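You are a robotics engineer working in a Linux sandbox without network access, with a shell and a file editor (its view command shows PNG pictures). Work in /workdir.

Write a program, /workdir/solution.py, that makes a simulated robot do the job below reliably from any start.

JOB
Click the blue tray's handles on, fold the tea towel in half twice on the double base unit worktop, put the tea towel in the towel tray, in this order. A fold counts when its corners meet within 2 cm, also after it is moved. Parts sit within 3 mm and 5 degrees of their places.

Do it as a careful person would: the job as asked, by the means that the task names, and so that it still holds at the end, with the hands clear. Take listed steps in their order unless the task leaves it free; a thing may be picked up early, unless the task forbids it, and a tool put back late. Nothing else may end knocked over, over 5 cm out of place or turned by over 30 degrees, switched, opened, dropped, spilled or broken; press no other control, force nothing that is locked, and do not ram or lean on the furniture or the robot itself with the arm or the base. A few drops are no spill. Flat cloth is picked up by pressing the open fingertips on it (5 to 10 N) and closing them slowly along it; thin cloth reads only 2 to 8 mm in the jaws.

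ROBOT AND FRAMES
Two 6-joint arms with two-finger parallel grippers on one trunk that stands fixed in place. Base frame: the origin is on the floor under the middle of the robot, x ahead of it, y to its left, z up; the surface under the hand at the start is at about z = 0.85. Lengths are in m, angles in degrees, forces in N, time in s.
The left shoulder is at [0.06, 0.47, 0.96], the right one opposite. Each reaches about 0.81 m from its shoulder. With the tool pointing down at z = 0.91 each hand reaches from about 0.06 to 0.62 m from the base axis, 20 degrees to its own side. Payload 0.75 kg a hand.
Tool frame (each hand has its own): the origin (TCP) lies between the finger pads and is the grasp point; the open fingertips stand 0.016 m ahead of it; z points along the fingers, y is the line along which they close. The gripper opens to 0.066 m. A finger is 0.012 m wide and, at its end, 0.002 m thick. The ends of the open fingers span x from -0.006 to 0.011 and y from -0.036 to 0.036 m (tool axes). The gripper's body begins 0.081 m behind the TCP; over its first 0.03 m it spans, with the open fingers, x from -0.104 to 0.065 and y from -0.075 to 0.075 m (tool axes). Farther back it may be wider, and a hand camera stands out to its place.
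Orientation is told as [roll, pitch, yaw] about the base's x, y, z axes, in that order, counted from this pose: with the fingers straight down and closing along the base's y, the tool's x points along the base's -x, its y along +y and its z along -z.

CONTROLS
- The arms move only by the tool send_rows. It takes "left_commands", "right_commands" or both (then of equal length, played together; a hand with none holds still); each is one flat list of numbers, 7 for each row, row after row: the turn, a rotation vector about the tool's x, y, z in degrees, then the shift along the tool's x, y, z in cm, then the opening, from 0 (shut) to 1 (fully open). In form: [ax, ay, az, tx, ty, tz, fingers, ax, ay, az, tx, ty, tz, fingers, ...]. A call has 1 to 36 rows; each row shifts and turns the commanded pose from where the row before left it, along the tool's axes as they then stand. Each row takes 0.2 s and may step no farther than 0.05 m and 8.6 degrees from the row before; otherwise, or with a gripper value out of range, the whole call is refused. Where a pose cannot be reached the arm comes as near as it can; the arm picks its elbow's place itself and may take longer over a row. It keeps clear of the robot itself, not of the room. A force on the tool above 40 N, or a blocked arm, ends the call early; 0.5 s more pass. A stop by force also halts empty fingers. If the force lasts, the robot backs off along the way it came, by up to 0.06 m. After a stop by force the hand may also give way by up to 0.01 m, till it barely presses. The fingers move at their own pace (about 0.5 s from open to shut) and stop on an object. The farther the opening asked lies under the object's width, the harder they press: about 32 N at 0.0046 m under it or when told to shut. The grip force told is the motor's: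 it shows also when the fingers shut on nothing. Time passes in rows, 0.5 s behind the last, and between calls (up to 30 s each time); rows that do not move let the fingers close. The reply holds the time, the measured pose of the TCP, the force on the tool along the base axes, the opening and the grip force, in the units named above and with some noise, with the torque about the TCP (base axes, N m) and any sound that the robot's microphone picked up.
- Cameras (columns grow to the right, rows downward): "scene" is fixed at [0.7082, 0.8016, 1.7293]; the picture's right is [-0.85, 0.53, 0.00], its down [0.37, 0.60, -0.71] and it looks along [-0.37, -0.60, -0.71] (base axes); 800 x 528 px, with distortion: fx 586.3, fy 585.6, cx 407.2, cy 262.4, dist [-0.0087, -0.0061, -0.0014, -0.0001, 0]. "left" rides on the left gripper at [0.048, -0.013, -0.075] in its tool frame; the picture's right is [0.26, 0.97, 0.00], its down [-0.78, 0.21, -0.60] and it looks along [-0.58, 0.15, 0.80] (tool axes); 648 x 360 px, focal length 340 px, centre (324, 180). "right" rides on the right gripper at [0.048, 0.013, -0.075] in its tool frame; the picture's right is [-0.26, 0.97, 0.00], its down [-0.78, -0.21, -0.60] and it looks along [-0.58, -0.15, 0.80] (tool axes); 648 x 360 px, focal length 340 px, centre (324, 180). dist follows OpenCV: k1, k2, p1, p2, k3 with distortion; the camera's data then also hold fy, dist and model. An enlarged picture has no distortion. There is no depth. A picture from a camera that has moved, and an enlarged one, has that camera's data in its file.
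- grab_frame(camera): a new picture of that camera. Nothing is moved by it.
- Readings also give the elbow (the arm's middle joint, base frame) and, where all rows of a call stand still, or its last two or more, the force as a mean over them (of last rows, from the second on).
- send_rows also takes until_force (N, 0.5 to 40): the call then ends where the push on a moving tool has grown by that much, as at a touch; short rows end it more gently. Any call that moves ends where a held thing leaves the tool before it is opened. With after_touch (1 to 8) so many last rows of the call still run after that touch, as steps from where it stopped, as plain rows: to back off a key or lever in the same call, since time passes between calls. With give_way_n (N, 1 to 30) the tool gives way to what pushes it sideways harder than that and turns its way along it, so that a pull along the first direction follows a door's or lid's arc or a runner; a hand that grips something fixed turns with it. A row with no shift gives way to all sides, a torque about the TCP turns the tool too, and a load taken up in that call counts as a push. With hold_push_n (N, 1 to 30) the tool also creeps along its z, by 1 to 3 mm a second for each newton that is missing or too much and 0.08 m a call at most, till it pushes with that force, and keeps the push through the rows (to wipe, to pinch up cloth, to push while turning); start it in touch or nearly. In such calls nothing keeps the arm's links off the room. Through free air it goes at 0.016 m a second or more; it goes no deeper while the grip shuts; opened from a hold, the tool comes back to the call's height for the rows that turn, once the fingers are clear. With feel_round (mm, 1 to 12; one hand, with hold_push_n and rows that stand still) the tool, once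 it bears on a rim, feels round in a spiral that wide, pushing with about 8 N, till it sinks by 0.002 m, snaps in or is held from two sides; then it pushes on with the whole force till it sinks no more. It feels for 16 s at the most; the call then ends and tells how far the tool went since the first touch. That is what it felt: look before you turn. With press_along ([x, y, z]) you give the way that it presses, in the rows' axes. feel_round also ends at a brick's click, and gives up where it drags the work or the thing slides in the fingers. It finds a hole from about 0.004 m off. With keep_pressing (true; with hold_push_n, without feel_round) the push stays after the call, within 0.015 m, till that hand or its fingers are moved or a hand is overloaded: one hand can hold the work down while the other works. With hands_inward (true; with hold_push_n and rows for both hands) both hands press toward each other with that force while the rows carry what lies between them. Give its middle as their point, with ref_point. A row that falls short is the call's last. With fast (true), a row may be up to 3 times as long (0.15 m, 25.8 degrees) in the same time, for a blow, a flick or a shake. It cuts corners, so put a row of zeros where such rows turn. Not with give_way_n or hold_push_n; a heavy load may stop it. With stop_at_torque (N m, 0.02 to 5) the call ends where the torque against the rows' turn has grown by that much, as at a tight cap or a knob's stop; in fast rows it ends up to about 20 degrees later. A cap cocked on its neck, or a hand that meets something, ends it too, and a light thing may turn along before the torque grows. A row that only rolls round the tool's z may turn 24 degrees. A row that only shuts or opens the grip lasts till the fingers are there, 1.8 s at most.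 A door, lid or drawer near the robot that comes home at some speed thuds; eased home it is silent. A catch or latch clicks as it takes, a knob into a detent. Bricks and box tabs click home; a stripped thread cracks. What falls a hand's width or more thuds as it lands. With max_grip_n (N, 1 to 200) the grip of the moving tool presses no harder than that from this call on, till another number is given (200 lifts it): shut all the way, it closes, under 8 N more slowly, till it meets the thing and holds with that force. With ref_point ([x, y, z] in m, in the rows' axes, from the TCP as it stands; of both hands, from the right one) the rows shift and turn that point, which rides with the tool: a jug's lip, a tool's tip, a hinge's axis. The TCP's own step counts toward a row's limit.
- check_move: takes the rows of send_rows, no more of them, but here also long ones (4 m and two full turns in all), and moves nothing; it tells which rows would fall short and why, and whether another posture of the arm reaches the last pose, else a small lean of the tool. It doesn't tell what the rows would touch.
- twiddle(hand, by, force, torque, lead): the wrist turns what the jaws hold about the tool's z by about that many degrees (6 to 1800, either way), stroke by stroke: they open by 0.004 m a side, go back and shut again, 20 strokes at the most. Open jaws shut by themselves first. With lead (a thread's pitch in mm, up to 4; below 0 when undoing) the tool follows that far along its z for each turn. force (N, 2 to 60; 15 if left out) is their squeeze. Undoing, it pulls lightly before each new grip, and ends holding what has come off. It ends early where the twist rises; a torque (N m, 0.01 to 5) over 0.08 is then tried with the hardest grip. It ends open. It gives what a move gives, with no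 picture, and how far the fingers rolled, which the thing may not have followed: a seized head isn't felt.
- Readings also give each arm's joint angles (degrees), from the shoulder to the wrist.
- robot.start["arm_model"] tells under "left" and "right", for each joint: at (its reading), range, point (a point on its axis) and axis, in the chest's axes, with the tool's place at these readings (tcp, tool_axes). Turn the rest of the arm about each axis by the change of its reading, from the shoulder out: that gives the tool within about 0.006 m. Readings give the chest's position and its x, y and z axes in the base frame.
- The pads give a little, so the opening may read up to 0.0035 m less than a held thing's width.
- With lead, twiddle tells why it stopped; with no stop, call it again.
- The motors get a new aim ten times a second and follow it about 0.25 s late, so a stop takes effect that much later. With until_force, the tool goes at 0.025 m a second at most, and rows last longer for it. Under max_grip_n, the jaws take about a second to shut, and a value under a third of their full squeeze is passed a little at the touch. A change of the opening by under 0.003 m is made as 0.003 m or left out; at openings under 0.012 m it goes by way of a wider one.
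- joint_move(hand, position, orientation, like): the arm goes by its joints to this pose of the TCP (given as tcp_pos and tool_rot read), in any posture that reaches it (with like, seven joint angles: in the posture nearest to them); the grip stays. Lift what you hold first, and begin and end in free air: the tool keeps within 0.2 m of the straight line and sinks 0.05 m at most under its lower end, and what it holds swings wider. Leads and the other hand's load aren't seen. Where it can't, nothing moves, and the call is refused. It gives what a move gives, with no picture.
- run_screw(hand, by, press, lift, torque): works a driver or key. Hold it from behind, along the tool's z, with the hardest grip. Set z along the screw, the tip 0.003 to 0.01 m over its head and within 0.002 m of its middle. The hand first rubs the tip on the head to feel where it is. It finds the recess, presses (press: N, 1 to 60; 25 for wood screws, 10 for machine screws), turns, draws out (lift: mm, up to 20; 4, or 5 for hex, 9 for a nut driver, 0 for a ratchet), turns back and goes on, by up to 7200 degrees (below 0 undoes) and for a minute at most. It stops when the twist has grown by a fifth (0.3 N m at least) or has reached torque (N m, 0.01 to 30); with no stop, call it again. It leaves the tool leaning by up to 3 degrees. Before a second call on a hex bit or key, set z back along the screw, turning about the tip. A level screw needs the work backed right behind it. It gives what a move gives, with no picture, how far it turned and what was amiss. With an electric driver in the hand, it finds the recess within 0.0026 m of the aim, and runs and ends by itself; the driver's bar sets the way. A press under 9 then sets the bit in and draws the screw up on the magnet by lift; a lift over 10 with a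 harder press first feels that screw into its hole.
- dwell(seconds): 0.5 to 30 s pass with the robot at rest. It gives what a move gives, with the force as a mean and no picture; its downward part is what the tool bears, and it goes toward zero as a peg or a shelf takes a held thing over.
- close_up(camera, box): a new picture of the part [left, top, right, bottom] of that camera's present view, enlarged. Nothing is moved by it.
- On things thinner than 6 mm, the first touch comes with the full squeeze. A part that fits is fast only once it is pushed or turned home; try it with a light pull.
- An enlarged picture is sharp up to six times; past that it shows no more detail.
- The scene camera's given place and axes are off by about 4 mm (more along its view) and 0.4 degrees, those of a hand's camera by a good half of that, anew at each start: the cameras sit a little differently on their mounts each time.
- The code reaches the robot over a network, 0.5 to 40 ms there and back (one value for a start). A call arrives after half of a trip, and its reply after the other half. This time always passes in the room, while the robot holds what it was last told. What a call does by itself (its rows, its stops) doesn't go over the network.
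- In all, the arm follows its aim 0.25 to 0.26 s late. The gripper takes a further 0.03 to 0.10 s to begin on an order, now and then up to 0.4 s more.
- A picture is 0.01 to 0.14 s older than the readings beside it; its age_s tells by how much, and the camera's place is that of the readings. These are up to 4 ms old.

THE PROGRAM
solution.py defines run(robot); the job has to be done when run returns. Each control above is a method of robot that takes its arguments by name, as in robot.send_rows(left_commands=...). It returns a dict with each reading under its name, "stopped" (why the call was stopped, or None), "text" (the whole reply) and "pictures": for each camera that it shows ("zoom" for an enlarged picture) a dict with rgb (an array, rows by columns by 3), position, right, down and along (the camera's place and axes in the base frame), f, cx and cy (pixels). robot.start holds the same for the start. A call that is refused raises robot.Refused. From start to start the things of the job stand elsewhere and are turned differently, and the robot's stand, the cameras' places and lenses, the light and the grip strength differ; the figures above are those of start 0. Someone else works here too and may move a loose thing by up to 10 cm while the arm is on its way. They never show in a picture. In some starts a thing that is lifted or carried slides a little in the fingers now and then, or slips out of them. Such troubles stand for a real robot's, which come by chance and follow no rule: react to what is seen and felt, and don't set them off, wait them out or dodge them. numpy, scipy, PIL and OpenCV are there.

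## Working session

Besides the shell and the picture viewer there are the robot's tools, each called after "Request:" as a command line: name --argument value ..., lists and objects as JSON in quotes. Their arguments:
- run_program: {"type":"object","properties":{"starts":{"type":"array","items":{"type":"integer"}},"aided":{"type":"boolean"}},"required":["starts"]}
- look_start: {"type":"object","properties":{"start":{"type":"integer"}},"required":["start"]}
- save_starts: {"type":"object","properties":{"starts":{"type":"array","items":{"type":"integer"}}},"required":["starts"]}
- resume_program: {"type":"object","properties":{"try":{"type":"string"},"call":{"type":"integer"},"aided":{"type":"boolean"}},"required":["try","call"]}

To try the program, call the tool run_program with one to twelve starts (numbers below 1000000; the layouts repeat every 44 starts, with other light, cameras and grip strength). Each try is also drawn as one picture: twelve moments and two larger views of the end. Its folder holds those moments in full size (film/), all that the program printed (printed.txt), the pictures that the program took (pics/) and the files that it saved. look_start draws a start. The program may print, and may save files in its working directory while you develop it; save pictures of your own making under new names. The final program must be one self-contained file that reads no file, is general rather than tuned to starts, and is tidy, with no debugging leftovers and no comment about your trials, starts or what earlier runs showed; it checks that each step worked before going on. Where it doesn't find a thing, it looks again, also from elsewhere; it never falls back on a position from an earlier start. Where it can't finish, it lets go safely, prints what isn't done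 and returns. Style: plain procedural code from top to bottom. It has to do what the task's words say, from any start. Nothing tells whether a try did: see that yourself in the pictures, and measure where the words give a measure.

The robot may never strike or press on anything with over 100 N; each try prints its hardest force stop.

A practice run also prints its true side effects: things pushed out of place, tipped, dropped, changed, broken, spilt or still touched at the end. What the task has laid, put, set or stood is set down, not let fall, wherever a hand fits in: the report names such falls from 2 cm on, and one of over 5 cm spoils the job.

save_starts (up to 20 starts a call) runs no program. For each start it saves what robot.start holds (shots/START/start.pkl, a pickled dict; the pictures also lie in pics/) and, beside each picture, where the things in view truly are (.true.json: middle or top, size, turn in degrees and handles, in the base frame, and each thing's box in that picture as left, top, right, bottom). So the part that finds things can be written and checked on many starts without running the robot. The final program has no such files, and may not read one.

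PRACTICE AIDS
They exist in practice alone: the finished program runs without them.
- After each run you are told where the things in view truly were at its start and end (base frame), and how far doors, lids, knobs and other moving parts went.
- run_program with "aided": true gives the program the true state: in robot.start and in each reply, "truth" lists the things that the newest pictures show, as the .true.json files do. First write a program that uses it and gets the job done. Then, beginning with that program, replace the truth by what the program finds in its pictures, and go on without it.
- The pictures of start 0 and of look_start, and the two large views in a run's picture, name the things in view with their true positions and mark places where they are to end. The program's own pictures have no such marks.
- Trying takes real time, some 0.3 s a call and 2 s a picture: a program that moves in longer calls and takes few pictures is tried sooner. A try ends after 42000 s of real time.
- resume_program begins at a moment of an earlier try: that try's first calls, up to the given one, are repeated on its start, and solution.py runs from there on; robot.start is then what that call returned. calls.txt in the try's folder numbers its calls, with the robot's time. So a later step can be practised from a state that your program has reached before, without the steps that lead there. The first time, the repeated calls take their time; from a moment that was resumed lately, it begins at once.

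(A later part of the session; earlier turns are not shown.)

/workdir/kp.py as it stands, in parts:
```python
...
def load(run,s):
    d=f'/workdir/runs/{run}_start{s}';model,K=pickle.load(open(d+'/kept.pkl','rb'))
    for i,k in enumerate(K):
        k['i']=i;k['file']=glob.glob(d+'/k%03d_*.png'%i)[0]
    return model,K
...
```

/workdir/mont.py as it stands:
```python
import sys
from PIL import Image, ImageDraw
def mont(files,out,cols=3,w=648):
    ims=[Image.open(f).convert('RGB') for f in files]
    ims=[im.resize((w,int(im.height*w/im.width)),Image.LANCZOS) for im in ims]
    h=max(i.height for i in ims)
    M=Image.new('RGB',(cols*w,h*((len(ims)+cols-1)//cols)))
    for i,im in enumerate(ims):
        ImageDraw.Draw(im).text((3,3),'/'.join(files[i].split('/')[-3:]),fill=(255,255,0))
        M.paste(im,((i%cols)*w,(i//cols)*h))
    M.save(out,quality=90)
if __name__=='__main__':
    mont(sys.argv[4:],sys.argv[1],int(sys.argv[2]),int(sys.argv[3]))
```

View /workdir/v/a.jpg

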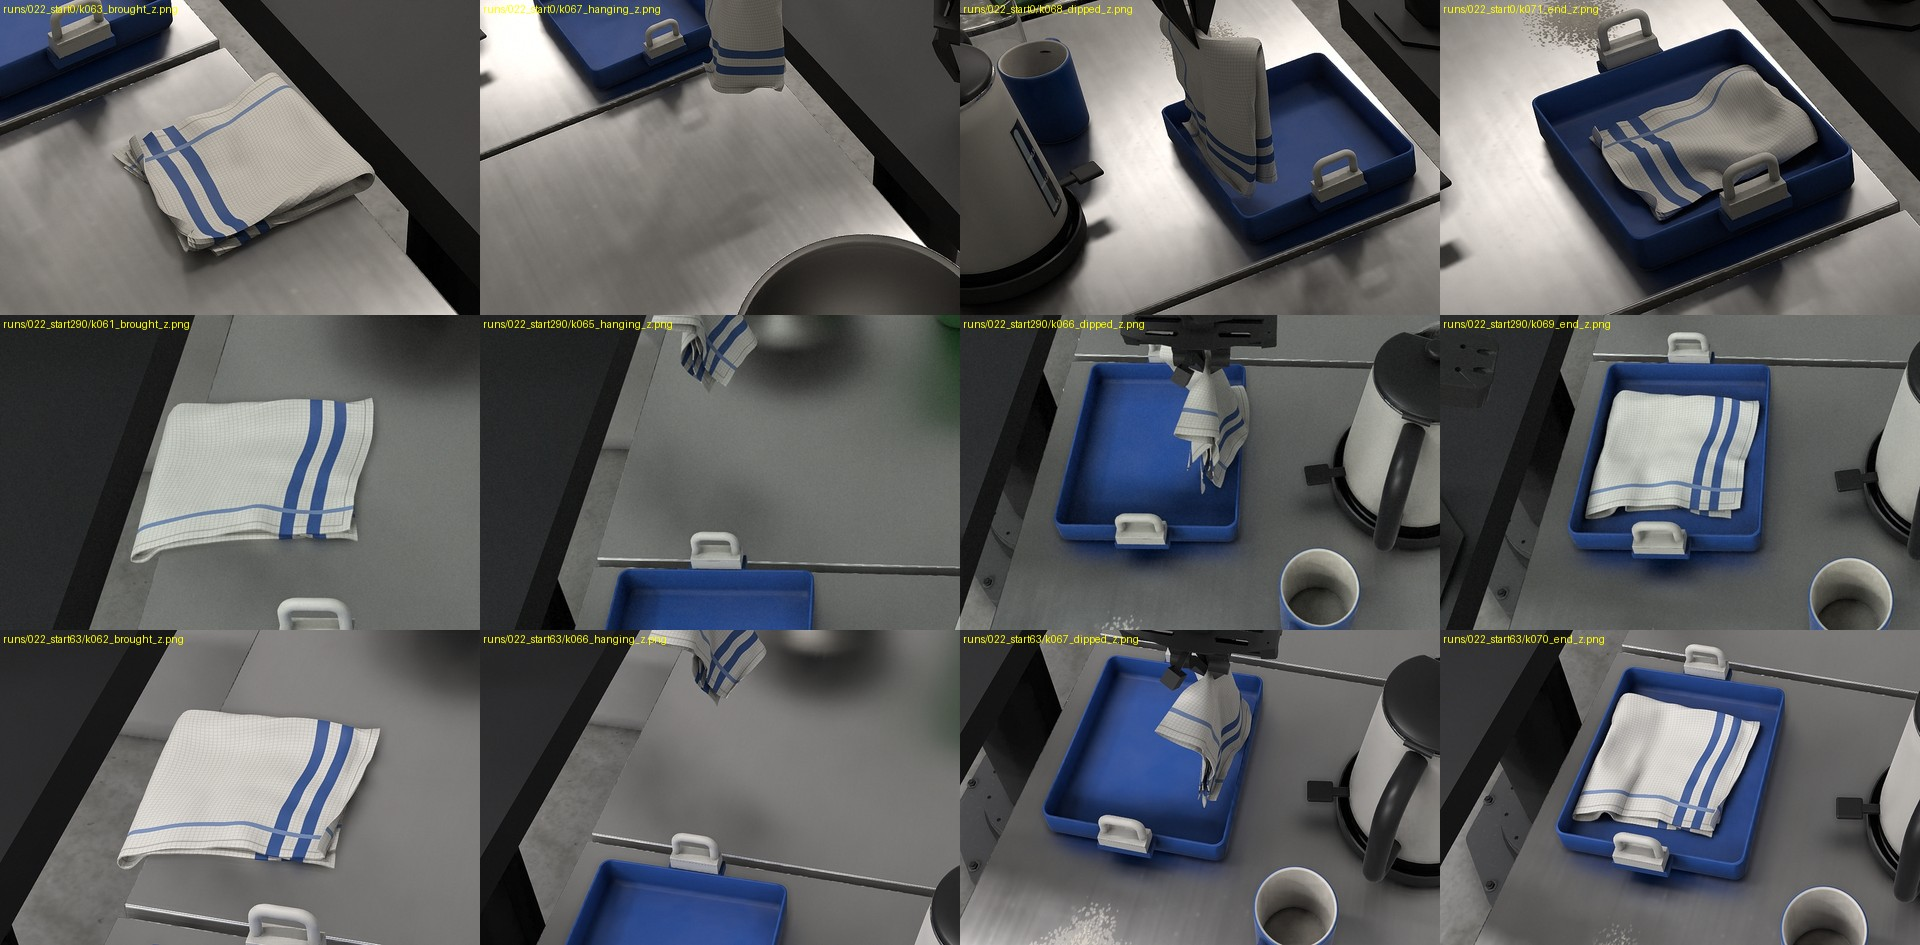

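```bash
cd /workdir && ls runs | sed 's/_start.*//' | uniq -c | tr '\n' ' '; ls -lt *.py | awk '{print $6,$7,$8,$9}' | tail -32 | tr '\n' ';'; echo; cat exph.py | sed -n 1,200p | grep -n -i -E "hold_push|pull|click|feel" ; cut -c1-220 runs/018_start0/log.txt | tail -22
```

```text
      1 004       1 005       1 006       1 007       2 008       3 009       6 010       1 011       8 012       8 013      12 014       8 015      12 016       6 017       6 018       8 019       8 020       8 021      12 022 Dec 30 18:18 see2.py;Dec 30 18:17 fing.py;Dec 30 18:17 cal4.py;Dec 30 18:15 cal3.py;Dec 30 18:15 head.py;Dec 30 18:14 tmpl3.py;Dec 30 18:13 tmpl2.py;Dec 30 18:12 tmpl.py;Dec 30 17:58 exp.py;Dec 30 17:57 tab.py;Dec 30 17:48 dev.py;Dec 30 17:48 lib2.py;Dec 30 17:47 fr3.py;Dec 30 17:39 fr2.py;Dec 30 17:37 ov1.py;Dec 30 17:36 pj.py;Dec 30 14:49 dry2.py;Dec 30 14:49 exp016.py;Dec 30 14:25 ik.py;Dec 30 14:24 exph.py;Dec 30 14:24 lib1.py;Dec 30 14:20 fr.py;Dec 30 12:49 lay.py;Dec 30 12:30 rect.py;Dec 30 12:25 exp2.py;Dec 30 11:47 stiff.py;Dec 30 11:05 lib0.py;Dec 30 10:23 cal2.py;Dec 30 10:22 cal1.py;Dec 30 10:22 vis.py;Dec 30 10:12 mont.py;Dec 30 10:09 summ.py;
44.6 small left tip [0.336  0.2249 0.9263] err [1.0, -2.1, 1.3] F [1.2, -0.9, 2.1] w 0.0661 
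45.4 small left tip [0.3346 0.2291 0.9296] err [-0.4, 2.1, -1.4] F [-0.7, -0.8, -4.1] w 0.0661 
50.5 down right tip [ 0.3347 -0.057   0.928 ] err [4.7, -6.0, -7.0] F [-3.7, -6.1, -0.6] w 0.0661 
52.7 side right tip [ 0.3293 -0.0472  0.9328] err [-0.7, 3.8, -2.2] F [4.2, 6.7, -0.2] w 0.0661 
53.5   again right tip [ 0.3286 -0.0512  0.9344] err [-1.4, -0.2, -0.6] F [4.7, 5.0, -0.1] w 0.0661 
54.2   again right tip [ 0.3298 -0.0516  0.9354] err [-0.2, -0.6, 0.4] F [-2.5, -3.7, -0.9] w 0.0661 
56.4 scoop right tip [ 0.3303 -0.0513  0.9394] err [0.3, -0.3, 4.4] F [0.6, 0.1, 2.8] w 0.0661 
57.5 scooplow right tip [ 0.3307 -0.0494  0.8925] err [0.7, 1.6, -0.0] F [-0.6, -0.7, 1.8] w 0.0661 
58.2   again right tip [ 0.3314 -0.0533  0.8912] err [1.4, -2.3, -1.3] F [1.1, 2.2, -1.8] w 0.0661 
59.0   again right tip [ 0.3303 -0.0513  0.8925] err [0.3, -0.3, 0.0] F [0.3, 2.1, -2.3] w 0.0661 
60.4 scoop20 right tip [ 0.3294 -0.0507  0.9346] err [-0.6, 0.3, -0.4] F [-0.2, 2.1, -2.4] w 0.0661 
62.0 top right tip [ 0.4542 -0.0514  1.0003] err [-1.3, 1.1, 0.3] F [-7.8, -6.2, -2.3] w 0.0661 
63.4 land right tip [ 0.5813 -0.0549  0.9379] err [0.3, -0.9, 2.9] F [-8.2, -5.4, -0.9] w 0.0661 
64.4 landlow right tip [ 0.5826 -0.0513  0.8942] err [1.6, 2.7, 1.7] F [-2.4, -2.9, 1.6] w 0.0661 
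65.3   again right tip [ 0.5768 -0.0542  0.8873] err [-4.2, -0.2, -5.2] F [3.5, 3.0, 0.6] w 0.0661 
66.0   again right tip [ 0.5842 -0.0525  0.8971] err [3.2, 1.5, 4.6] F [-5.3, -3.5, -0.9] w 0.0661 
67.2 land2 right tip [ 0.5811 -0.0562  0.9251] err [0.1, -2.2, -9.9] F [0.9, 1.1, -2.5] w 0.0661 
70.7 scoop2 right tip [ 0.326  -0.0505  0.9421] err [-4.0, 0.5, 7.1] F [0.4, -0.5, 2.3] w 0.0661 
73.0 scoop right tip [ 0.3301 -0.0511  0.9358] err [0.1, -0.1, 0.8] F [-0.4, 0.7, 2.2] w 0.0661 
76.8 slide right tip [ 0.3616 -0.0229  0.9364] err [1.6, -1.9, 1.4] F [-0.2, 0.4, 2.8] w 0.0661 
79.0 yaw0 right tip [ 0.3617 -0.0209  0.9337] err [1.7, 0.1, -1.3] F [-5.4, -7.9, -1.2] w 0.0661 
81.2 high right tip [0.3594 0.0785 1.0467] err [1.4, 4.3, -3.3] F [0.6, 1.7, -0.8] w 0.0661 
```

```bash
cd /workdir && for r in 004 005 006 007 008 009 010 011 012 013; do d=$(ls -d runs/${r}_* | head -1); echo "== $d: $(ls $d | tr '\n' ' ' | cut -c1-150)"; cat $d/log.txt $d/printed.txt 2>/dev/null | grep -i -E "pinch|press|shut|closed|grip" | head -4 | cut -c1-200; done; grep -n -i "pinch" *.py | cut -c1-160 | head -20
```

```text
== runs/004_start0: calls.txt film film.png pics printed.txt solution.py 
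dict_keys(['stopped', 'text', 'time', 'left_tcp_pos', 'left_tool_rot', 'left_contact_force', 'left_ft_torque', 'left_grip_width', 'left_grip_force', 'left_joint angles', 'left_elbow', 'right_tcp_pos',
[{'name': 'towel tray', 'centre': [0.385, -0.274, 0.876], 'size': [0.276, 0.21, 0.052], 'yaw': -87.0, 'tilt': 0, 'foot_top_z': [0.85, 0.902]}, {'name': 'tray handle', 'centre': [0.372, -0.219, 0.877],
left_grip_width: 0.0661
left_grip_force: 0.1
== runs/005_start0: calls.txt film film.png pics printed.txt solution.py 
left_grip_width: 0.0661
left_grip_force: 0.1
right_grip_width: 0.0
right_grip_force: 25.0
== runs/006_start0: calls.txt film film.png pics printed.txt solution.py 
== runs/007_start0: calls.txt film film.png pics printed.txt solution.py 
== runs/008_start0: calls.txt film film.png pics printed.txt solution.py 
== runs/009_start0: calls.txt film film.png log.pkl pics printed.txt solution.py 
== runs/010_start0: calls.txt film film.png log.txt pics printed.txt solution.py 
10.1 press left tip [0.4585 0.2253 0.8511] lag [ -3.7   2.4 -15. ] roll 0.6 F [0.2, 0.7, 16.5] T [0.03, 0.5, -0.1] w 0.0401 1.4 
10.1 press right tip [ 0.4556 -0.0114  0.8538] lag [  1.1 -14.8 -24.3] roll -2.5 F [0.6, 1.6, 16.9] T [-0.17, 0.13, -0.03] w 0.04 0.0 
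15.1 shut left tip [0.4603 0.2226 0.8512] lag [0. 0. 0.] roll 1.3 F [2.7, -1.4, 0.9] T [0.05, 0.07, 0.02] w 0.0 9.0 stopped in row 7 (right hand): the held thing left the tool; the commanded pose is n
15.1 shut right tip [ 0.4585 -0.0122  0.8542] lag [0. 0. 0.] roll -2.68 F [-4.2, -3.8, 0.4] T [0.06, -0.05, 0.04] w 0.002 21.6 stopped in row 7 (right hand): the held thing left the tool; the commande
== runs/011_start176: calls.txt film film.png log.txt pics printed.txt solution.py 
== runs/012_start0: calls.txt film film.png log.txt pics printed.txt solution.py 
9.9 press left tip [0.4561 0.2358 0.8512] lag [ -3.8   1.5 -12.2] roll 0.0 F [-0.4, 2.2, 14.5] T [0.09, 0.23, -0.06] w 0.0313 0.0 
9.9 press right tip [ 0.46   -0.0272  0.8537] lag [ -3.7  -5.7 -15.3] roll -1.9 F [-0.2, -0.8, 10.1] T [-0.02, -0.19, -0.03] w 0.0394 0.1 
26.8 shut left tip [0.4568 0.234  0.8514] lag [ -4.4   3.3 -12.4] roll 0.3 F [-2.8, 1.0, 11.2] T [0.0, -0.05, 0.01] w 0.0041 3.7 
26.8 shut right tip [ 0.4625 -0.0285  0.8538] lag [ -6.3  -4.4 -15.4] roll -1.64 F [2.2, 2.1, 9.9] T [0.0, -0.03, 0.08] w 0.0025 6.9 
== runs/013_start0: calls.txt film film.png log.txt pics printed.txt solution.py 
9.2 press left tip [0.5987 0.27   0.853 ] lag [ -4.3   5.6 -14.2] roll -1.31 F [-0.5, 1.3, 12.3] T [-0.12, 0.33, 0.0] w 0.0362 0.8 
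9.2 press right tip [ 0.6018 -0.0769  0.8561] lag [ -5.3  -2.2 -17.2] roll -0.47 F [-1.7, -2.4, 11.6] T [-0.16, -0.07, -0.2] w 0.0358 0.1 
10.9 shut left tip [0.5902 0.2598 0.8532] lag [ -8.2   3.  -14.4] roll -0.75 F [0.9, 1.1, 10.6] T [-0.02, -0.04, 0.0] w 0.0023 16.8 
10.9 shut right tip [ 0.5945 -0.0656  0.8568] lag [-10.8  -0.8 -17.9] roll -0.63 F [5.9, 1.8, 10.9] T [-0.01, 0.07, 0.04] w 0.0018 16.1 
exp016.py:56:    T, at = pinch(robot, spots, lev, width, {h: ear * d[h] for h in HANDS})
exp016.py:57:    snap(robot, 'pinched', mid)
exp016.py:93:    T, at = pinch(robot, spots, lev, width, {h: ear * d[h] for h in HANDS})
exp016.py:94:    snap(robot, 'pinched2', H + 0.05 * a, 200)
exp016.py:113:    T, at = pinch(robot, {h: (P, R)}, lev, w3, {h: inward})
exp016.py:114:    snap(robot, 'pinched3', P, 200)
exph.py:39:def pinch(robot, spots, lev, width, inward, force=7):
lib0.py:78:def pinch(h,tip,R,g0=0.6,f=6):
lib0.py:101:def pinch2(tg,w=0.03,f=7,anchor=None):
```

```bash
cd /workdir && sed -n 39,66p exph.py; sed -n 100,135p exp016.py; for d in runs/016_*; do echo "== $d"; grep -E "^[0-9.]+ (shut|fold2|pinched3|end|lifted3|tray|laid)" $d/log.txt | tail -5 | cut -c1-170; done | head -50; grep -l -i "click" runs/*/log.txt runs/*/printed.txt | grep -v 022_ | head
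```

```text
def pinch(robot, spots, lev, width, inward, force=7):
    g = width / JAW; hands = list(spots)
    T = {h: (np.r_[P[:2], lev[h][1]], rolled(R, lev[h][0])) for h, (P, R) in spots.items()}
    move(robot, {h: at_tip(P + 0.035 * UP, R) for h, (P, R) in T.items()}, {h: (*at_tip(P + 0.034 * UP, R), g) for h, (P, R) in T.items()}, {h: at_tip(P + 0.022 * UP, R) for h, (P, R) in T.items()}, {h: at_tip(P + 0.010 * UP, R) for h, (P, R) in T.items()})
    lag = {h: (aim[h][0] - pose(h)[0], aim[h][1] @ pose(h)[1].T) for h in hands}
    move(robot, {h: pressed(h, at_tip(P, R)[0] + lag[h][0], lag[h][1] @ R, force) for h, (P, R) in T.items()}, step=0.012)
    show('press', hands)
    at = {h: tip(h) for h in hands}
    for h in hands: robot.grab_frame(camera=h)
    play(robot, {h: [(aim[h][0] + inward[h] * s, aim[h][1], x) for s, x in ((0.3, g), (0.65, 0.), (1, 0.), (1, 0.), (1, 0.))] for h in hands}, max_grip_n=20)
    show('shut', hands)
    return T, at


def best_line(c):
    g, e = flat(c[0] + c[3]) - flat(c[1] + c[2]), flat(c[2] + c[3]) - flat(c[0] + c[1])
    k = np.cross(g, UP)[:2]
    t = np.r_[np.linalg.eigh(np.outer(k, k) + np.outer(e[:2], e[:2]))[1][:, 0], 0]
    return t * np.sign(t @ g)
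    rel = land(robot, goal, s, '2', {h: -back * ear * d[h] for h in HANDS})
    park(robot)
    c2 = snap(robot, 'FOLD2', Q + 0.09 * s + 0.07 * a, 220); B = np.array([s, a, UP])
    worst = lambda c: 'max %.0f' % (1000 * np.linalg.norm(c[:, None] - c, axis=2).max())
    log('RES2', worst(c2), [mm(p - c2.mean(0)).tolist() for p in c2], 'miss', mm(c2[pair].mean(0) - c2[other].mean(0)), 'landing', mm(c2[pair].mean(0) - (H - grip[main]) - flat(rel[main])), 'hand', mm(rel[main] - goal[main][0]), 'low moved', mm((c2 - c1)[other].mean(0)), 'low at', mm(Q - start), 'press', mm(at[main] - spots[main][0]))

    h = 'right'; C = flat(c2.mean(0)); d = unit(s + a)
    if cw:
        o, i = ((c2 - C) @ d).min() - 0.007, ((c2 - C) @ d).max() + 0.030; P = C + d * (o + i) / 2; R = upright(h, P + .04 * d, heading(d) + 90, 10); w3 = min(i - o, 0.064); inward = 0 * d
    else:
        P = C + d * 0.040; R = lean(heading(d), 25); w3 = 0.044; inward = 0.015 * d
    move(robot, {h: reaching(h, P + 0.08 * UP, R)}); robot.grab_frame(camera=h)
    lev = level(robot, {h: (P + 0.04 * d, R)})
    T, at = pinch(robot, {h: (P, R)}, lev, w3, {h: inward})
    snap(robot, 'pinched3', P, 200)
    L = 0.2; d2 = way(45 if not cw else -10); S = turn(UP, heading(d2) - heading(d)); E = np.array([near + 0.06, edge + (0.13 if cw else 0.05), TOP])
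    leg = lambda x, z: {h: reaching(h, E + x * d2 + z * UP, S @ T[h][1])}
    move(robot, {h: reaching(h, tip(h) + 0.05 * UP, T[h][1])}, {h: reaching(h, tip(h) + 0.2 * UP + 0.05 * d, T[h][1])}, leg(L - 0.03, L + 0.03), rest=1); snap(robot, 'up3', E + 0.1 * UP, 250)
    move(robot, leg(L - 0.02, L - 0.01), leg(L - 0.06, L - 0.035), leg(0.05, 0.06), leg(0, 0.025), step=0.025); snap(robot, 'down3', E + 0.07 * d2, 220)
    move(robot, {h: (*aim[h], 0.55)}, {h: (aim[h][0] + 0.002 * UP, aim[h][1])}, {h: (aim[h][0] + 0.07 * UP, aim[h][1])}, step=0.025)
    park(robot)
    c3 = snap(robot, 'MOVED', E + 0.07 * d2, 220); B = B @ S.T
    log('RES3', worst(c3), [mm(p - c3.mean(0)).tolist() for p in c3])
== runs/016_start0
12.1 shut right tip [ 0.3477 -0.0348  0.8568] lag [ -4.9  -5.  -11.8] roll -0.73 F [-2.3, -2.4, 10.6] T [-0.05, 0.05, 0.0] w 0.0016 32.0 
47.6 shut left tip [0.3535 0.046  0.8516] lag [  3.1   7.5 -15.4] roll -0.14 F [-2.6, 4.6, 9.8] T [-0.1, -0.03, -0.04] w 0.0029 13.3 
47.6 shut right tip [ 0.4064 -0.013   0.8541] lag [ -8.7  -0.4 -16.1] roll -0.63 F [-3.2, -4.3, 12.5] T [-0.72, 0.14, -0.09] w 0.0018 16.1 
77.2 shut right tip [ 0.3219 -0.0072  0.856 ] lag [-10.8   0.   -8.6] roll -1.28 F [2.7, 1.6, 9.2] T [-0.01, -0.03, -0.01] w 0.0077 20.2 
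77.2 pinched3 TOWEL [[0.312, 0.008, 0.852], [0.327, -0.029, 0.886], [0.321, -0.011, 0.853], [0.315, -0.008, 0.851]] L [  3. -16.  -1.] R [ -6.  18. -33.] max 52 {'centre'
== runs/016_start121
11.3 shut right tip [ 0.456  -0.1518  0.8519] lag [ -5.4  -1.2 -12.7] roll 1.36 F [-2.0, -3.4, 9.8] T [0.0, -0.03, -0.03] w 0.0031 7.8 
45.7 shut left tip [0.4032 0.0409 0.854 ] lag [ -4.    2.7 -12.8] roll 0.21 F [-2.9, 3.5, 11.1] T [0.07, -0.03, 0.07] w 0.0031 12.0 
45.7 shut right tip [ 0.4555 -0.0252  0.8559] lag [ -9.2  -1.2 -16.3] roll 3.59 F [-1.6, -2.5, 10.3] T [0.02, -0.05, -0.06] w 0.0023 12.4 
73.2 shut right tip [0.3744 0.021  0.8549] lag [-8.1  1.1 -3.9] roll 1.47 F [2.8, 1.2, 7.2] T [-0.06, -0.02, 0.0] w 0.0075 19.4 
73.2 pinched3 TOWEL [[0.372, 0.04, 0.864], [0.38, 0.031, 0.893], [0.37, 0.018, 0.866], [0.372, 0.028, 0.852]] L [  0. -12. -12.] R [-10. -13. -27.] max 42 {'centre': [0.4
== runs/016_start151
11.4 shut right tip [ 0.4094 -0.0545  0.8542] lag [ -4.2  -4.9 -15. ] roll 1.27 F [-3.0, -2.7, 10.1] T [-0.04, 0.0, -0.02] w 0.002 26.4 
45.7 shut right tip [ 0.3845 -0.0257  0.8551] lag [ -1.1  -8.4 -15.3] roll 2.65 F [-2.6, -2.9, 11.1] T [-0.07, 0.1, -0.02] w 0.0028 25.8 
45.7 shut left tip [0.4087 0.0553 0.8587] lag [ -3.3   4.7 -17.3] roll -1.06 F [-3.4, 2.3, 9.8] T [0.04, -0.06, -0.06] w 0.0031 26.0 
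72.7 shut right tip [ 0.3911 -0.0188  0.8555] lag [ -4.3  -3.6 -13.4] roll 1.9 F [-4.8, -4.1, 10.6] T [0.01, -0.03, 0.01] w 0.0053 6.3 
72.7 pinched3 TOWEL [[0.356, -0.034, 0.859], [0.373, -0.05, 0.851], [0.329, -0.024, 0.854], [0.363, -0.032, 0.86]] L [7. 2. 1.] R [-44.  26.   3.] max 51 {'centre': [0.44
== runs/016_start202
10.9 shut right tip [ 0.3118 -0.1134  0.8534] lag [ -1.   -5.8 -10. ] roll -0.82 F [-4.3, -2.6, 10.8] T [0.05, 0.07, 0.01] w 0.0034 1.9 
44.5 shut left tip [0.3548 0.0379 0.8589] lag [  1.1   6.4 -16.2] roll 2.11 F [-1.3, 1.0, 10.5] T [0.05, 0.03, 0.09] w 0.0067 8.8 
44.5 shut right tip [ 0.4081 -0.0239  0.8467] lag [ -9.7   1.7 -13.9] roll -0.99 F [-1.5, -3.8, 10.4] T [0.05, 0.1, 0.01] w 0.0074 5.9 
71.3 shut right tip [ 0.4057 -0.0315  0.8534] lag [ -5.4  -2.9 -11.3] roll -1.97 F [-1.2, -2.2, 9.5] T [0.02, -0.1, 0.03] w 0.0077 15.3 
71.3 pinched3 TOWEL [[0.354, -0.008, 0.852], [0.386, -0.042, 0.86], [0.435, -0.024, 0.86], [0.372, -0.064, 0.853]] L [ 18. -56.   1.] R [49. 18.  0.] max 83 {'centre': [0
== runs/016_start261
11.4 shut right tip [ 0.407  -0.051   0.8475] lag [ -6.4  -2.5 -12.8] roll -1.81 F [-2.7, -2.6, 10.5] T [-0.09, 0.01, 0.01] w 0.0 7.3 
50.0 shut right tip [0.3154 0.2502 0.8882] lag [ -0.8   0.2 -17.9] roll 52.63 F [-0.5, -4.2, 1.3] T [-0.07, 0.05, -0.02] w 0.0 10.3 
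50.0 shut left tip [0.3788 0.3187 0.8882] lag [-0.9 -4.8 -0.2] roll -6.64 F [-5.6, 0.6, 0.8] T [-0.01, -0.11, 0.02] w 0.0 15.8 
78.1 shut right tip [0.3684 0.1955 0.9203] lag [0. 0. 0.] roll 31.41 F [-0.9, 0.6, -1.4] T [0.07, -0.05, 0.02] w 0.0 14.1 right hand out of reach, approached as far as th
78.1 pinched3 TOWEL [[0.246, 0.267, 0.809], [0.278, 0.173, 0.794], [0.474, 0.122, 0.852], [0.281, 0.238, 0.852]] L [ 35. -29.  43.] R [196. -51.  58.] max 274 {'centre': 
== runs/016_start271
11.6 shut right tip [ 0.3744 -0.1324  0.8534] lag [ -4.2  -3.  -11.9] roll 0.27 F [-4.4, -3.1, 13.1] T [0.03, 0.05, -0.01] w 0.0021 33.1 
47.8 shut left tip [0.4018 0.0074 0.854 ] lag [  2.    7.8 -17.3] roll -1.7 F [-3.4, 5.0, 10.0] T [-0.07, -0.04, 0.05] w 0.0023 33.1 
47.8 shut right tip [ 0.4648 -0.0474  0.8548] lag [ -6.    0.6 -13. ] roll 2.32 F [-4.6, -3.7, 10.5] T [0.05, 0.03, -0.05] w 0.0018 32.8 
77.0 shut right tip [0.3432 0.0949 0.8535] lag [-5.9 -0.7 -6.6] roll -0.95 F [1.1, -0.2, 7.3] T [0.11, 0.0, -0.04] w 0.0047 20.8 
77.0 pinched3 TOWEL [[0.339, 0.101, 0.852], [0.342, 0.099, 0.874], [0.298, 0.134, 0.883], [0.329, 0.093, 0.851]] L [-10.  -8.  -1.] R [-44.  35.   9.] max 61 {'centre': [
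== runs/016_start324
12.0 shut right tip [0.3063 0.0122 0.8524] lag [ -3.2  -3.9 -10.1] roll -2.72 F [-1.0, -4.0, 9.3] T [-0.01, 0.03, -0.04] w 0.0043 7.7 
48.0 shut right tip [0.3344 0.02   0.8556] lag [  2.2  -7.1 -12.4] roll -1.15 F [-1.1, 1.2, 9.8] T [-0.01, 0.1, -0.01] w 0.0025 33.1 
48.0 shut left tip [0.3855 0.0896 0.855 ] lag [ -3.6   4.  -15.2] roll 1.69 F [-2.2, 2.8, 12.0] T [0.03, 0.04, -0.01] w 0.0029 33.0 
74.5 shut right tip [0.3725 0.0332 0.8566] lag [ -1.   -3.5 -11.7] roll -2.45 F [-3.4, -3.4, 7.3] T [0.14, 0.15, 0.0] w 0.0097 2.3 
74.5 pinched3 TOWEL [[0.336, 0.041, 0.863], [0.353, 0.012, 0.851], [0.293, 0.01, 0.859], [0.349, 0.02, 0.868]] L [ 13. -21.   5.] R [-60.  -2.   8.] max 61 {'centre': [0.
== runs/016_start363
11.2 shut right tip [ 0.4481 -0.1031  0.8563] lag [ -4.3  -2.8 -14.9] roll 1.91 F [-1.8, -2.6, 9.8] T [-0.09, 0.07, -0.06] w 0.0025 32.9 
46.1 shut left tip [0.3993 0.012  0.8558] lag [  2.4   7.7 -17.2] roll 0.35 F [-3.2, 3.5, 10.1] T [-0.02, 0.0, -0.02] w 0.004 20.3 
46.1 shut right tip [ 0.4579 -0.0468  0.8585] lag [ -7.3  -1.7 -16. ] roll 3.24 F [-1.7, -2.6, 11.7] T [0.02, 0.09, -0.09] w 0.0027 12.1 
73.3 shut right tip [0.3769 0.0311 0.8574] lag [-5.2 -0.1 -4. ] roll 1.52 F [2.3, 1.5, 6.6] T [-0.06, 0.04, 0.03] w 0.0058 17.8 
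73.3 pinched3 TOWEL [[0.344, 0.038, 0.886], [0.364, 0.047, 0.858], [0.371, 0.04, 0.861], [0.359, 0.038, 0.851]] L [ 15.   0. -35.] R [ 7. -7.  3.] max 38 {'centre': [0.42
== runs/016_start425
11.6 shut right tip [ 0.3288 -0.1341  0.8528] lag [ -3.2  -5.8 -10.8] roll 0.81 F [-3.6, -2.4, 13.0] T [-0.04, 0.07, -0.04] w 0.0019 33.1 
```

```bash
cd /workdir && for d in runs/016_*; do echo "$d $(grep -E 'RES2' $d/log.txt | cut -d' ' -f3-4) -> $(grep -E 'RES3' $d/log.txt | cut -d' ' -f3-) $(grep MOVED $d/log.txt | grep -o "open[^,]*" | head -1)"; done; python3 - <<'E'
import pickle
_,K=pickle.load(open('runs/022_start63/kept.pkl','rb'))
for t in K[-1]['truth']:
    if t['name'] in('tea towel','tray handle','towel tray','cloth tray'): print(t)
E
ls runs/017_start* | head -3; for d in runs/017_* runs/018_*; do grep -h -i -E "heard|pull|tug" $d/log.txt $d/printed.txt | cut -c1-200 | head -3; done; ls runs/017_start0/ 2>/dev/null| head
```

```text
runs/016_start0 max 49 -> max 52 [[16, -18, -6], [-10, 20, 19], [-5, -2, -6], [-1, 0, -6]] open': 0.25}
runs/016_start121 max 33 -> max 41 [[16, -15, -9], [5, 3, 19], [-15, 5, 7], [-6, 7, -17]] open': 0.24}
runs/016_start151 max 68 -> max 81 [[-12, -28, 6], [25, 43, -9], [-12, 10, -4], [-3, -24, 7]] open': 0.23}
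runs/016_start202 max 115 -> max 89 [[35, -26, -5], [-31, -9, 10], [41, 25, 3], [-45, 10, -9]] open': 0.22}
runs/016_start261 max 274 -> max 274 [[-74, 67, -18], [-42, -27, -33], [154, -78, 25], [-39, 38, 25]] open': 0.31}
runs/016_start271 max 50 -> max 61 [[-6, 7, -12], [6, 19, 12], [19, -34, 10], [-19, 9, -12]] open': 0.23}
runs/016_start324 max 74 -> max 43 [[-21, 7, 11], [14, -6, -11], [5, 2, -10], [2, -5, 12]] open': 0.2}
runs/016_start363 max 28 -> max 82 [[-27, -44, -1], [10, 7, 3], [2, 11, 4], [15, 27, -6]] open': 0.24}
runs/016_start425 max 91 -> max 202 [[-31, -41, 8], [82, 111, -5], [-45, -45, -1], [-6, -24, -2]] open': 0.21}
runs/016_start444 max 289 -> max 289 [[52, -82, -3], [51, -64, -5], [-111, 157, -3], [8, -10, 10]] open': 0.38}
runs/016_start493 max 90 -> max 174 [[-17, -44, 15], [62, 104, -7], [-40, -36, -9], [-4, -24, 3]] open': 0.24}
runs/016_start58 max 278 -> max 278 [[-58, 97, -17], [-49, 2, -28], [141, -94, 21], [-35, -5, 26]] open': 0.35}
{'name': 'towel tray', 'centre': [0.445, -0.293, 0.876], 'size': [0.276, 0.21, 0.052], 'yaw': -89.0, 'tilt': 0, 'foot_top_z': [0.85, 0.902]}
{'name': 'tray handle', 'centre': [0.442, -0.165, 0.913], 'size': [0.02, 0.053, 0.047], 'yaw': -89.0, 'tilt': 0, 'foot_top_z': [0.89, 0.937]}
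{'name': 'tray handle', 'centre': [0.448, -0.421, 0.913], 'size': [0.02, 0.053, 0.047], 'yaw': -89.0, 'tilt': 0, 'foot_top_z': [0.89, 0.937]}
{'name': 'tea towel', 'centre': [0.42, -0.288, 0.862], 'corners': [[0.504, -0.368, 0.857], [0.521, -0.21, 0.862], [0.344, -0.217, 0.876], [0.346, -0.38, 0.864]], 'top_z': 0.89, 'own_corners': [[0.504, -0.368, 0.857], [0.508, -0.351, 0.859], [0.501, -0.36, 0.87], [0.497, -0.358, 0.855]], 'lies_open': 0.26}
{'name': 'cloth tray', 'top': [0.445, -0.293, 0.854], 'size': [0.23, 0.204], 'yaw': -89.0}
runs/017_start0:
calls.txt
film
calls.txt
film
film.png
log.txt
pics
printed.txt
rec.pkl
solution.py
```

```bash
cd /workdir && cut -c1-330 runs/017_start0/log.txt | tail -32; grep -n -E "hold_push|feel_round" runs/017_start0/solution.py | cut -c1-250
```

```text
23.1 down1 right tip [ 0.3287 -0.0703  0.8694] lag [-4.   1.1 -2.6] roll -1.95 F [0.7, 0.7, 0.9] T [-0.03, 0.06, -0.02] w 0.0022 19.9 
23.8 spread1 left tip [0.3077 0.2586 0.8566] lag [-2.9  4.3 -4.4] roll 0.0 F [0.0, -0.1, 2.2] T [0.07, -0.01, -0.02] w 0.0023 19.1 
23.8 spread1 right tip [ 0.3279 -0.0715  0.8619] lag [-4.1  0.6 -3.4] roll -1.76 F [-0.5, 1.2, 2.0] T [-0.03, 0.03, 0.0] w 0.0022 19.4 
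53.1 FOLD1 TOWEL [[0.279, 0.272, 0.853], [0.316, -0.083, 0.852], [0.29, -0.098, 0.853], [0.289, 0.265, 0.852]] L [10. -7. -1.] R [-26. -15.   1.] max 370 {'centre': [0.352, 0.083, 0.853], 'top_z': 0.869, 'lies_open': 0.52}
53.1 RES1 left miss [-10, 7, 1] landing [0, -2, 3] hand [-1, 0, -2] low moved [1, 0, -1]
53.1 RES1 right miss [26, 15, -1] landing [17, 5, 2] hand [1, 0, 1] low moved [0, 0, 0]
60.5 slid left tip [0.5748 0.0563 0.8531] lag [-2.2 -3.8 -4.4] roll 14.15 F [-7.2, 6.8, 2.0] T [0.07, 0.03, 0.04] w 0.0 4.9 
60.5 slid right tip [0.3788 0.0268 0.8565] lag [-11.7   4.2  -9.1] roll 12.25 F [-2.9, -7.0, 6.8] T [-0.02, 0.04, 0.09] w 0.0 1.7 
62.0 slid TOWEL [[0.637, 0.192, 0.853], [0.313, 0.049, 0.852], [0.289, 0.067, 0.853], [0.633, 0.181, 0.852]] L [ -4. -11.  -1.] R [-24.  18.   1.] max 370 {'centre': [0.479, 0.068, 0.853], 'top_z': 0.871, 'lies_open': 0.51}
65.8 TURNED TOWEL [[0.635, 0.193, 0.853], [0.309, 0.05, 0.852], [0.285, 0.069, 0.853], [0.631, 0.181, 0.852]] L [ -4. -12.  -1.] R [-24.  19.   1.] max 371 {'centre': [0.477, 0.066, 0.853], 'top_z': 0.871, 'lies_open': 0.52}
72.0 LEVEL left roll -0.78 z0 0.8536
72.0 LEVEL right roll -1.85 z0 0.8509
75.7 press left tip [0.3302 0.054  0.8539] lag [ -6.    4.  -15.6] roll -1.19 F [0.4, 0.5, 8.9] T [0.07, 0.11, -0.03] w 0.0331 0.0 
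75.7 press right tip [ 0.3654 -0.0599  0.8513] lag [ -7.3   1.3 -12.3] roll -1.75 F [-3.5, -6.2, 11.9] T [-0.03, -0.17, -0.1] w 0.0337 0.1 
78.5 shut left tip [0.3285 0.0521 0.8538] lag [ -4.2   5.9 -15.5] roll -0.76 F [-0.8, 2.0, 9.8] T [0.01, 0.05, -0.02] w 0.0027 20.1 
78.5 shut right tip [ 0.3715 -0.0585  0.8512] lag [-13.2   0.1 -12.1] roll -2.4 F [1.1, -1.4, 7.1] T [0.11, -0.11, -0.1] w 0.0 2.7 
78.5 pinched2 TOWEL [[0.617, 0.199, 0.853], [0.313, 0.062, 0.852], [0.298, 0.076, 0.854], [0.619, 0.182, 0.853]] L [  2. -17.   0.] R [-15.  14.   2.] max 342 {'centre': [0.466, 0.066, 0.853], 'top_z': 0.872, 'lies_open': 0.5}
81.7 up2 left tip [0.269  0.0454 1.2138] lag [ 3.5 -5.  -0.8] roll -0.42 F [-2.7, 5.6, -7.4] T [-0.06, -0.04, -0.05] w 0.0025 19.9 
81.7 up2 right tip [ 0.3096 -0.0714  1.2026] lag [-2.1 -2.6 10.3] roll -4.18 F [-0.8, -1.1, -3.3] T [0.01, -0.08, 0.01] w 0.0 2.7 
81.7 up2 TOWEL [[0.239, 0.136, 0.905], [0.258, 0.057, 1.211], [0.245, 0.073, 1.201], [0.251, 0.089, 0.894]] L [ 12. -47. -11.] R [-13.  16. -10.] max 319 {'centre': [0.275, 0.038, 1.068], 'top_z': 1.229, 'lies_open': 0.07}
84.9 half2 left tip [0.4645 0.1155 0.993 ] lag [ 0.9 -2.1 -6.5] roll -0.84 F [-1.2, 0.7, 0.5] T [0.07, 0.08, -0.04] w 0.0025 19.9 
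84.9 half2 right tip [ 0.4964 -0.0009  0.982 ] lag [4.1 0.2 4.3] roll -16.49 F [-7.2, -6.3, -1.0] T [-0.1, 0.06, -0.03] w 0.0 2.3 
84.9 half2 TOWEL [[0.253, 0.137, 0.852], [0.45, 0.125, 0.988], [0.437, 0.14, 0.978], [0.247, 0.051, 0.851]] L [ -6. -86.  -1.] R [-13.  15. -10.] max 256 {'centre': [0.41, 0.075, 0.893], 'top_z': 1.006, 'lies_open': 0.33}
88.5 above2 left tip [0.2854 0.088  0.8956] lag [-2.   0.4 -7. ] roll -0.42 F [0.8, -0.3, 1.6] T [0.08, 0.03, 0.01] w 0.0025 19.9 
88.5 above2 right tip [ 0.3222 -0.0279  0.8786] lag [-3.8  2.1  7.1] roll -1.51 F [3.3, 4.1, 0.1] T [-0.04, 0.0, 0.02] w 0.0 2.5 
88.5 above2 TOWEL [[0.253, 0.137, 0.852], [0.27, 0.098, 0.891], [0.256, 0.114, 0.884], [0.247, 0.051, 0.851]] L [ -6. -86.  -1.] R [-14.  16.  -7.] max 86 {'centre': [0.347, 0.065, 0.862], 'top_z': 0.91, 'lies_open': 0.26}
89.8 down2 left tip [0.2837 0.0882 0.865 ] lag [-2.4  0.6 -7.4] roll -0.68 F [1.1, -1.4, 1.6] T [0.08, 0.06, -0.03] w 0.0025 19.3 
89.8 down2 right tip [ 0.319  -0.0261  0.8715] lag [-4.3  3.  -2.4] roll -2.56 F [0.0, 0.2, 1.5] T [-0.06, 0.03, 0.0] w 0.0 2.6 
90.5 spread2 left tip [0.2811 0.0908 0.8576] lag [-1.3 -0.1 -8.3] roll -0.85 F [0.2, -0.2, 3.6] T [0.06, 0.05, 0.0] w 0.0025 19.8 
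90.5 spread2 right tip [ 0.3182 -0.0268  0.8633] lag [-4.4  2.  -3.1] roll -2.32 F [0.5, 0.3, 2.5] T [-0.08, 0.03, 0.01] w 0.0 2.3 
96.8 FOLD2 TOWEL [[0.268, 0.147, 0.851], [0.272, 0.11, 0.853], [0.255, 0.115, 0.852], [0.256, 0.059, 0.851]] L [-12. -88.   0.] R [-17.   5.  -1.] max 89 {'centre': [0.358, 0.067, 0.857], 'top_z': 0.879, 'lies_open': 0.27}
96.8 RES2 max 89 [[5, 39, -1], [9, 2, 1], [-8, 7, 0], [-7, -49, -1]] miss [2, 10, 2] landing [16, 16, 3] low moved [12, 9, -1] low at [-59, 104, 0]
```

```bash
cd /workdir && python3 mont.py v/a.jpg 3 640 runs/022_start63/k020_tongue_r.png runs/022_start63/k021_over_r.png runs/022_start63/k022_pressed_r.png runs/022_start63/k024_clicked_r.png runs/022_start51/k017_tray_z.png $(ls runs/022_start51/o017* | tail -2 | head -1)
```

```text
(no output)
```

View /workdir/v/a.jpg

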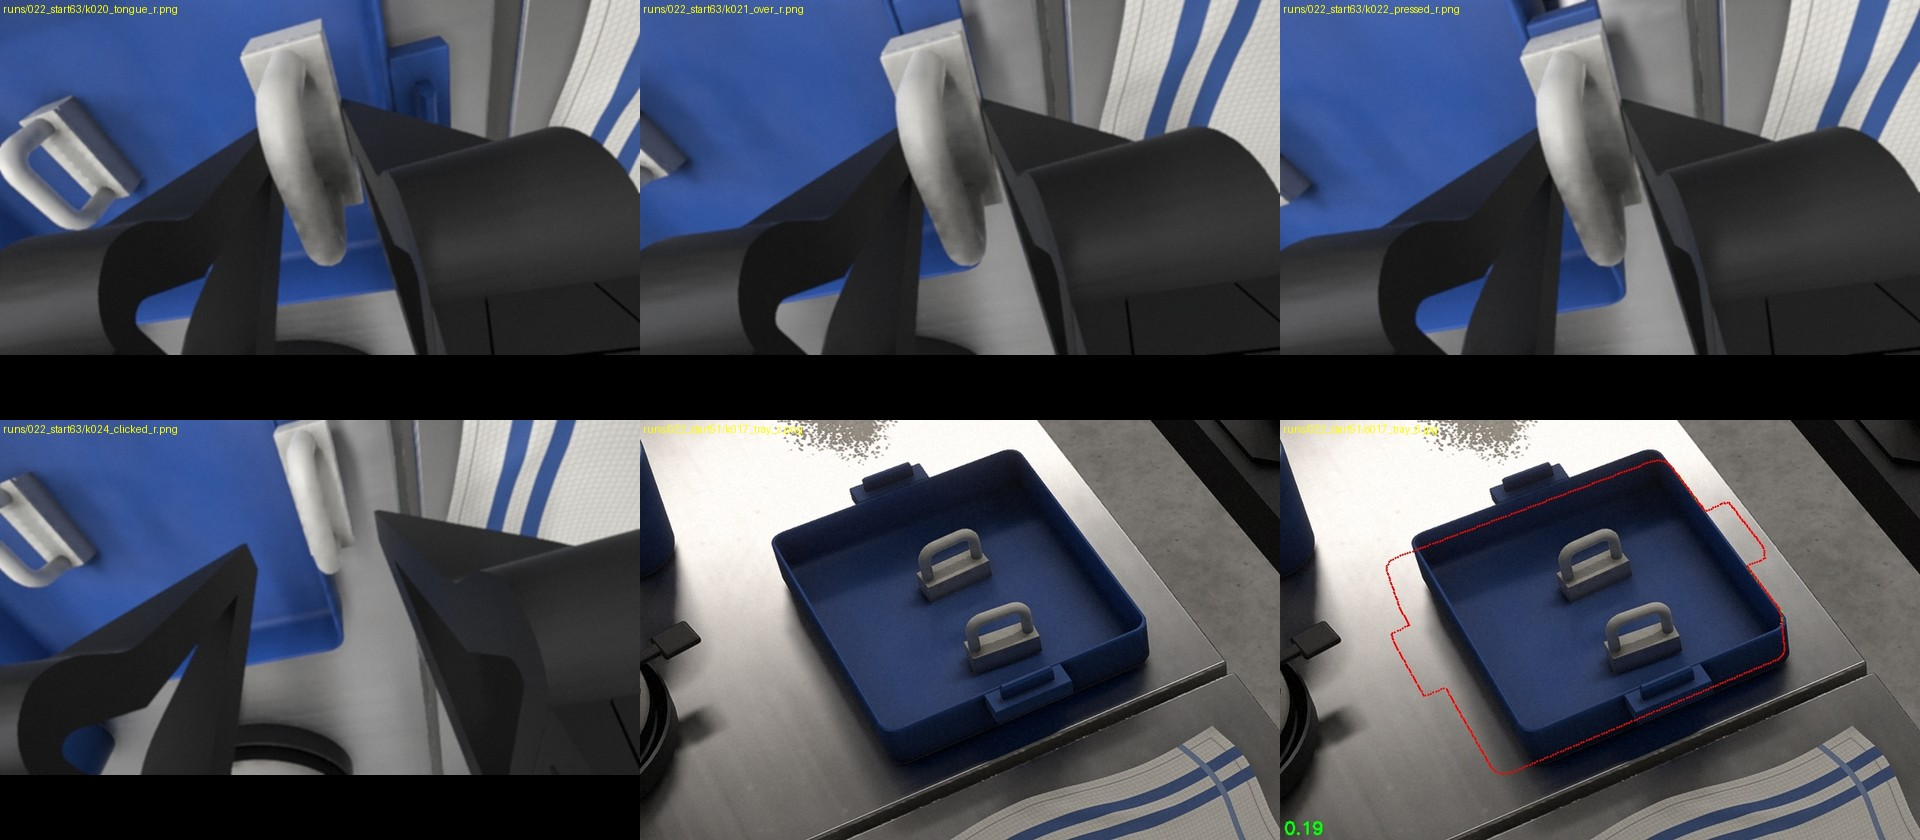

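```bash
cd /workdir && cut -c1-260 runs/018_start4/log.txt | head -24; grep -n -E "hold_push|feel_round|pressed\(" runs/018_start4/solution.py | cut -c1-250
```

```text
2.2 all TOWEL [[0.262, 0.275, 0.855], [0.283, -0.088, 0.854], [0.584, -0.087, 0.852], [0.563, 0.276, 0.851]] L [301.   1.  -4.] R [301.   1.  -2.] max 484
2.2 corner0 TOWEL [[0.262, 0.275, 0.855], [0.283, -0.088, 0.854], [0.584, -0.087, 0.852], [0.563, 0.276, 0.851]] L [301.   1.  -4.] R [301.   1.  -2.] max 484
2.2 corner1 TOWEL [[0.262, 0.275, 0.855], [0.283, -0.088, 0.854], [0.584, -0.087, 0.852], [0.563, 0.276, 0.851]] L [301.   1.  -4.] R [301.   1.  -2.] max 484
2.2 corner2 TOWEL [[0.262, 0.275, 0.855], [0.283, -0.088, 0.854], [0.584, -0.087, 0.852], [0.563, 0.276, 0.851]] L [301.   1.  -4.] R [301.   1.  -2.] max 484
2.2 corner3 TOWEL [[0.262, 0.275, 0.855], [0.283, -0.088, 0.854], [0.584, -0.087, 0.852], [0.563, 0.276, 0.851]] L [301.   1.  -4.] R [301.   1.  -2.] max 484
2.2 tray TOWEL [[0.262, 0.275, 0.855], [0.283, -0.088, 0.854], [0.584, -0.087, 0.852], [0.563, 0.276, 0.851]] L [301.   1.  -4.] R [301.   1.  -2.] max 484
4.3 down left tip [0.2859 0.209  0.9359] err [3.9, -1.0, 0.9] F [-3.6, 3.2, -1.0] w 0.066 
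6.5 side left tip [0.2818 0.2079 0.9334] err [-0.2, -2.1, -1.6] F [2.2, -2.1, -0.8] w 0.066 
7.3   again left tip [0.2812 0.2108 0.9342] err [-0.8, 0.8, -0.8] F [2.8, -3.0, -0.5] w 0.066 
8.0   again left tip [0.282  0.2096 0.9353] err [-0.0, -0.4, 0.3] F [2.2, -2.7, -0.4] w 0.066 
10.0 scoop left tip [0.2836 0.2103 0.9346] err [1.6, 0.3, -0.4] F [0.7, -1.1, 1.1] w 0.066 
11.0 scooplow left tip [0.2811 0.2078 0.8943] err [-0.9, -2.2, 1.8] F [0.4, -1.6, 2.0] w 0.066 
11.8   again left tip [0.2813 0.2104 0.8908] err [-0.7, 0.4, -1.7] F [-0.2, -4.1, 0.2] w 0.066 
12.5   again left tip [0.2829 0.2122 0.8947] err [0.9, 2.2, 2.2] F [-0.4, 0.4, -2.8] w 0.066 
13.9 scoop20 left tip [0.2817 0.2109 0.9337] err [-0.3, 0.9, -1.3] F [0.4, 0.3, -2.2] w 0.066 
15.5 top left tip [0.4064 0.2079 0.9966] err [-1.1, -0.1, -3.4] F [-4.0, 3.7, -2.1] w 0.066 
16.9 land left tip [0.534  0.2069 0.9336] err [1.0, 0.9, -1.4] F [-9.9, 4.8, -2.0] w 0.066 
17.9 landlow left tip [0.5334 0.2024 0.8944] err [0.4, -3.6, 1.9] F [1.5, -0.8, 0.9] w 0.066 
18.6   again left tip [0.5327 0.205  0.8901] err [-0.3, -1.0, -2.4] F [7.8, -4.6, 0.6] w 0.066 
19.4   again left tip [0.5313 0.2069 0.8919] err [-1.7, 0.9, -0.6] F [-2.0, 1.4, -2.7] w 0.066 
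21.0 land2 left tip [0.5333 0.1073 0.9313] err [0.3, 1.3, -3.7] F [10.3, -5.2, -0.2] w 0.066 
24.4 scoop2 left tip [0.2819 0.1094 0.945 ] err [-0.1, -0.6, 10.0] F [0.8, -0.2, 2.5] w 0.066 
27.2 scoop left tip [0.2832 0.214  0.9358] err [1.2, 4.0, 0.8] F [0.4, -1.5, 2.2] w 0.066 
30.8 slide left tip [0.3126 0.1769 0.9345] err [0.6, -3.1, -0.5] F [0.9, -0.3, 2.8] w 0.066 
121:def pressed(hand, p, R, force):
```

```bash
cd /workdir && grep -l -i -E "hold_push|feel_round" runs/*/solution.py | tr '\n' ' '; echo; grep -l -i "handle" runs/*/solution.py | sed 's/_start.*//' | uniq | tr '\n' ' '; echo; grep -h -i "heard" runs/*/log.txt runs/*/printed.txt | sed 's/.*heard/heard/' | cut -c1-40 | sort | uniq -c; for r in 005 006 007 008 009 011; do echo == $r; tail -12 $(ls -d runs/${r}_* | head -1)/solution.py | cut -c1-170 | grep -i -E "handle|click|tongue|seat" | head -3; done
```

```text
runs/006_start0/solution.py runs/007_start0/solution.py runs/008_start0/solution.py runs/008_start44/solution.py runs/009_start0/solution.py runs/009_start44/solution.py runs/009_start88/solution.py 
runs/005 runs/006 runs/022 
      1 heard: thud, thud
== 005
== 006
== 007
== 008
== 009
== 011
```

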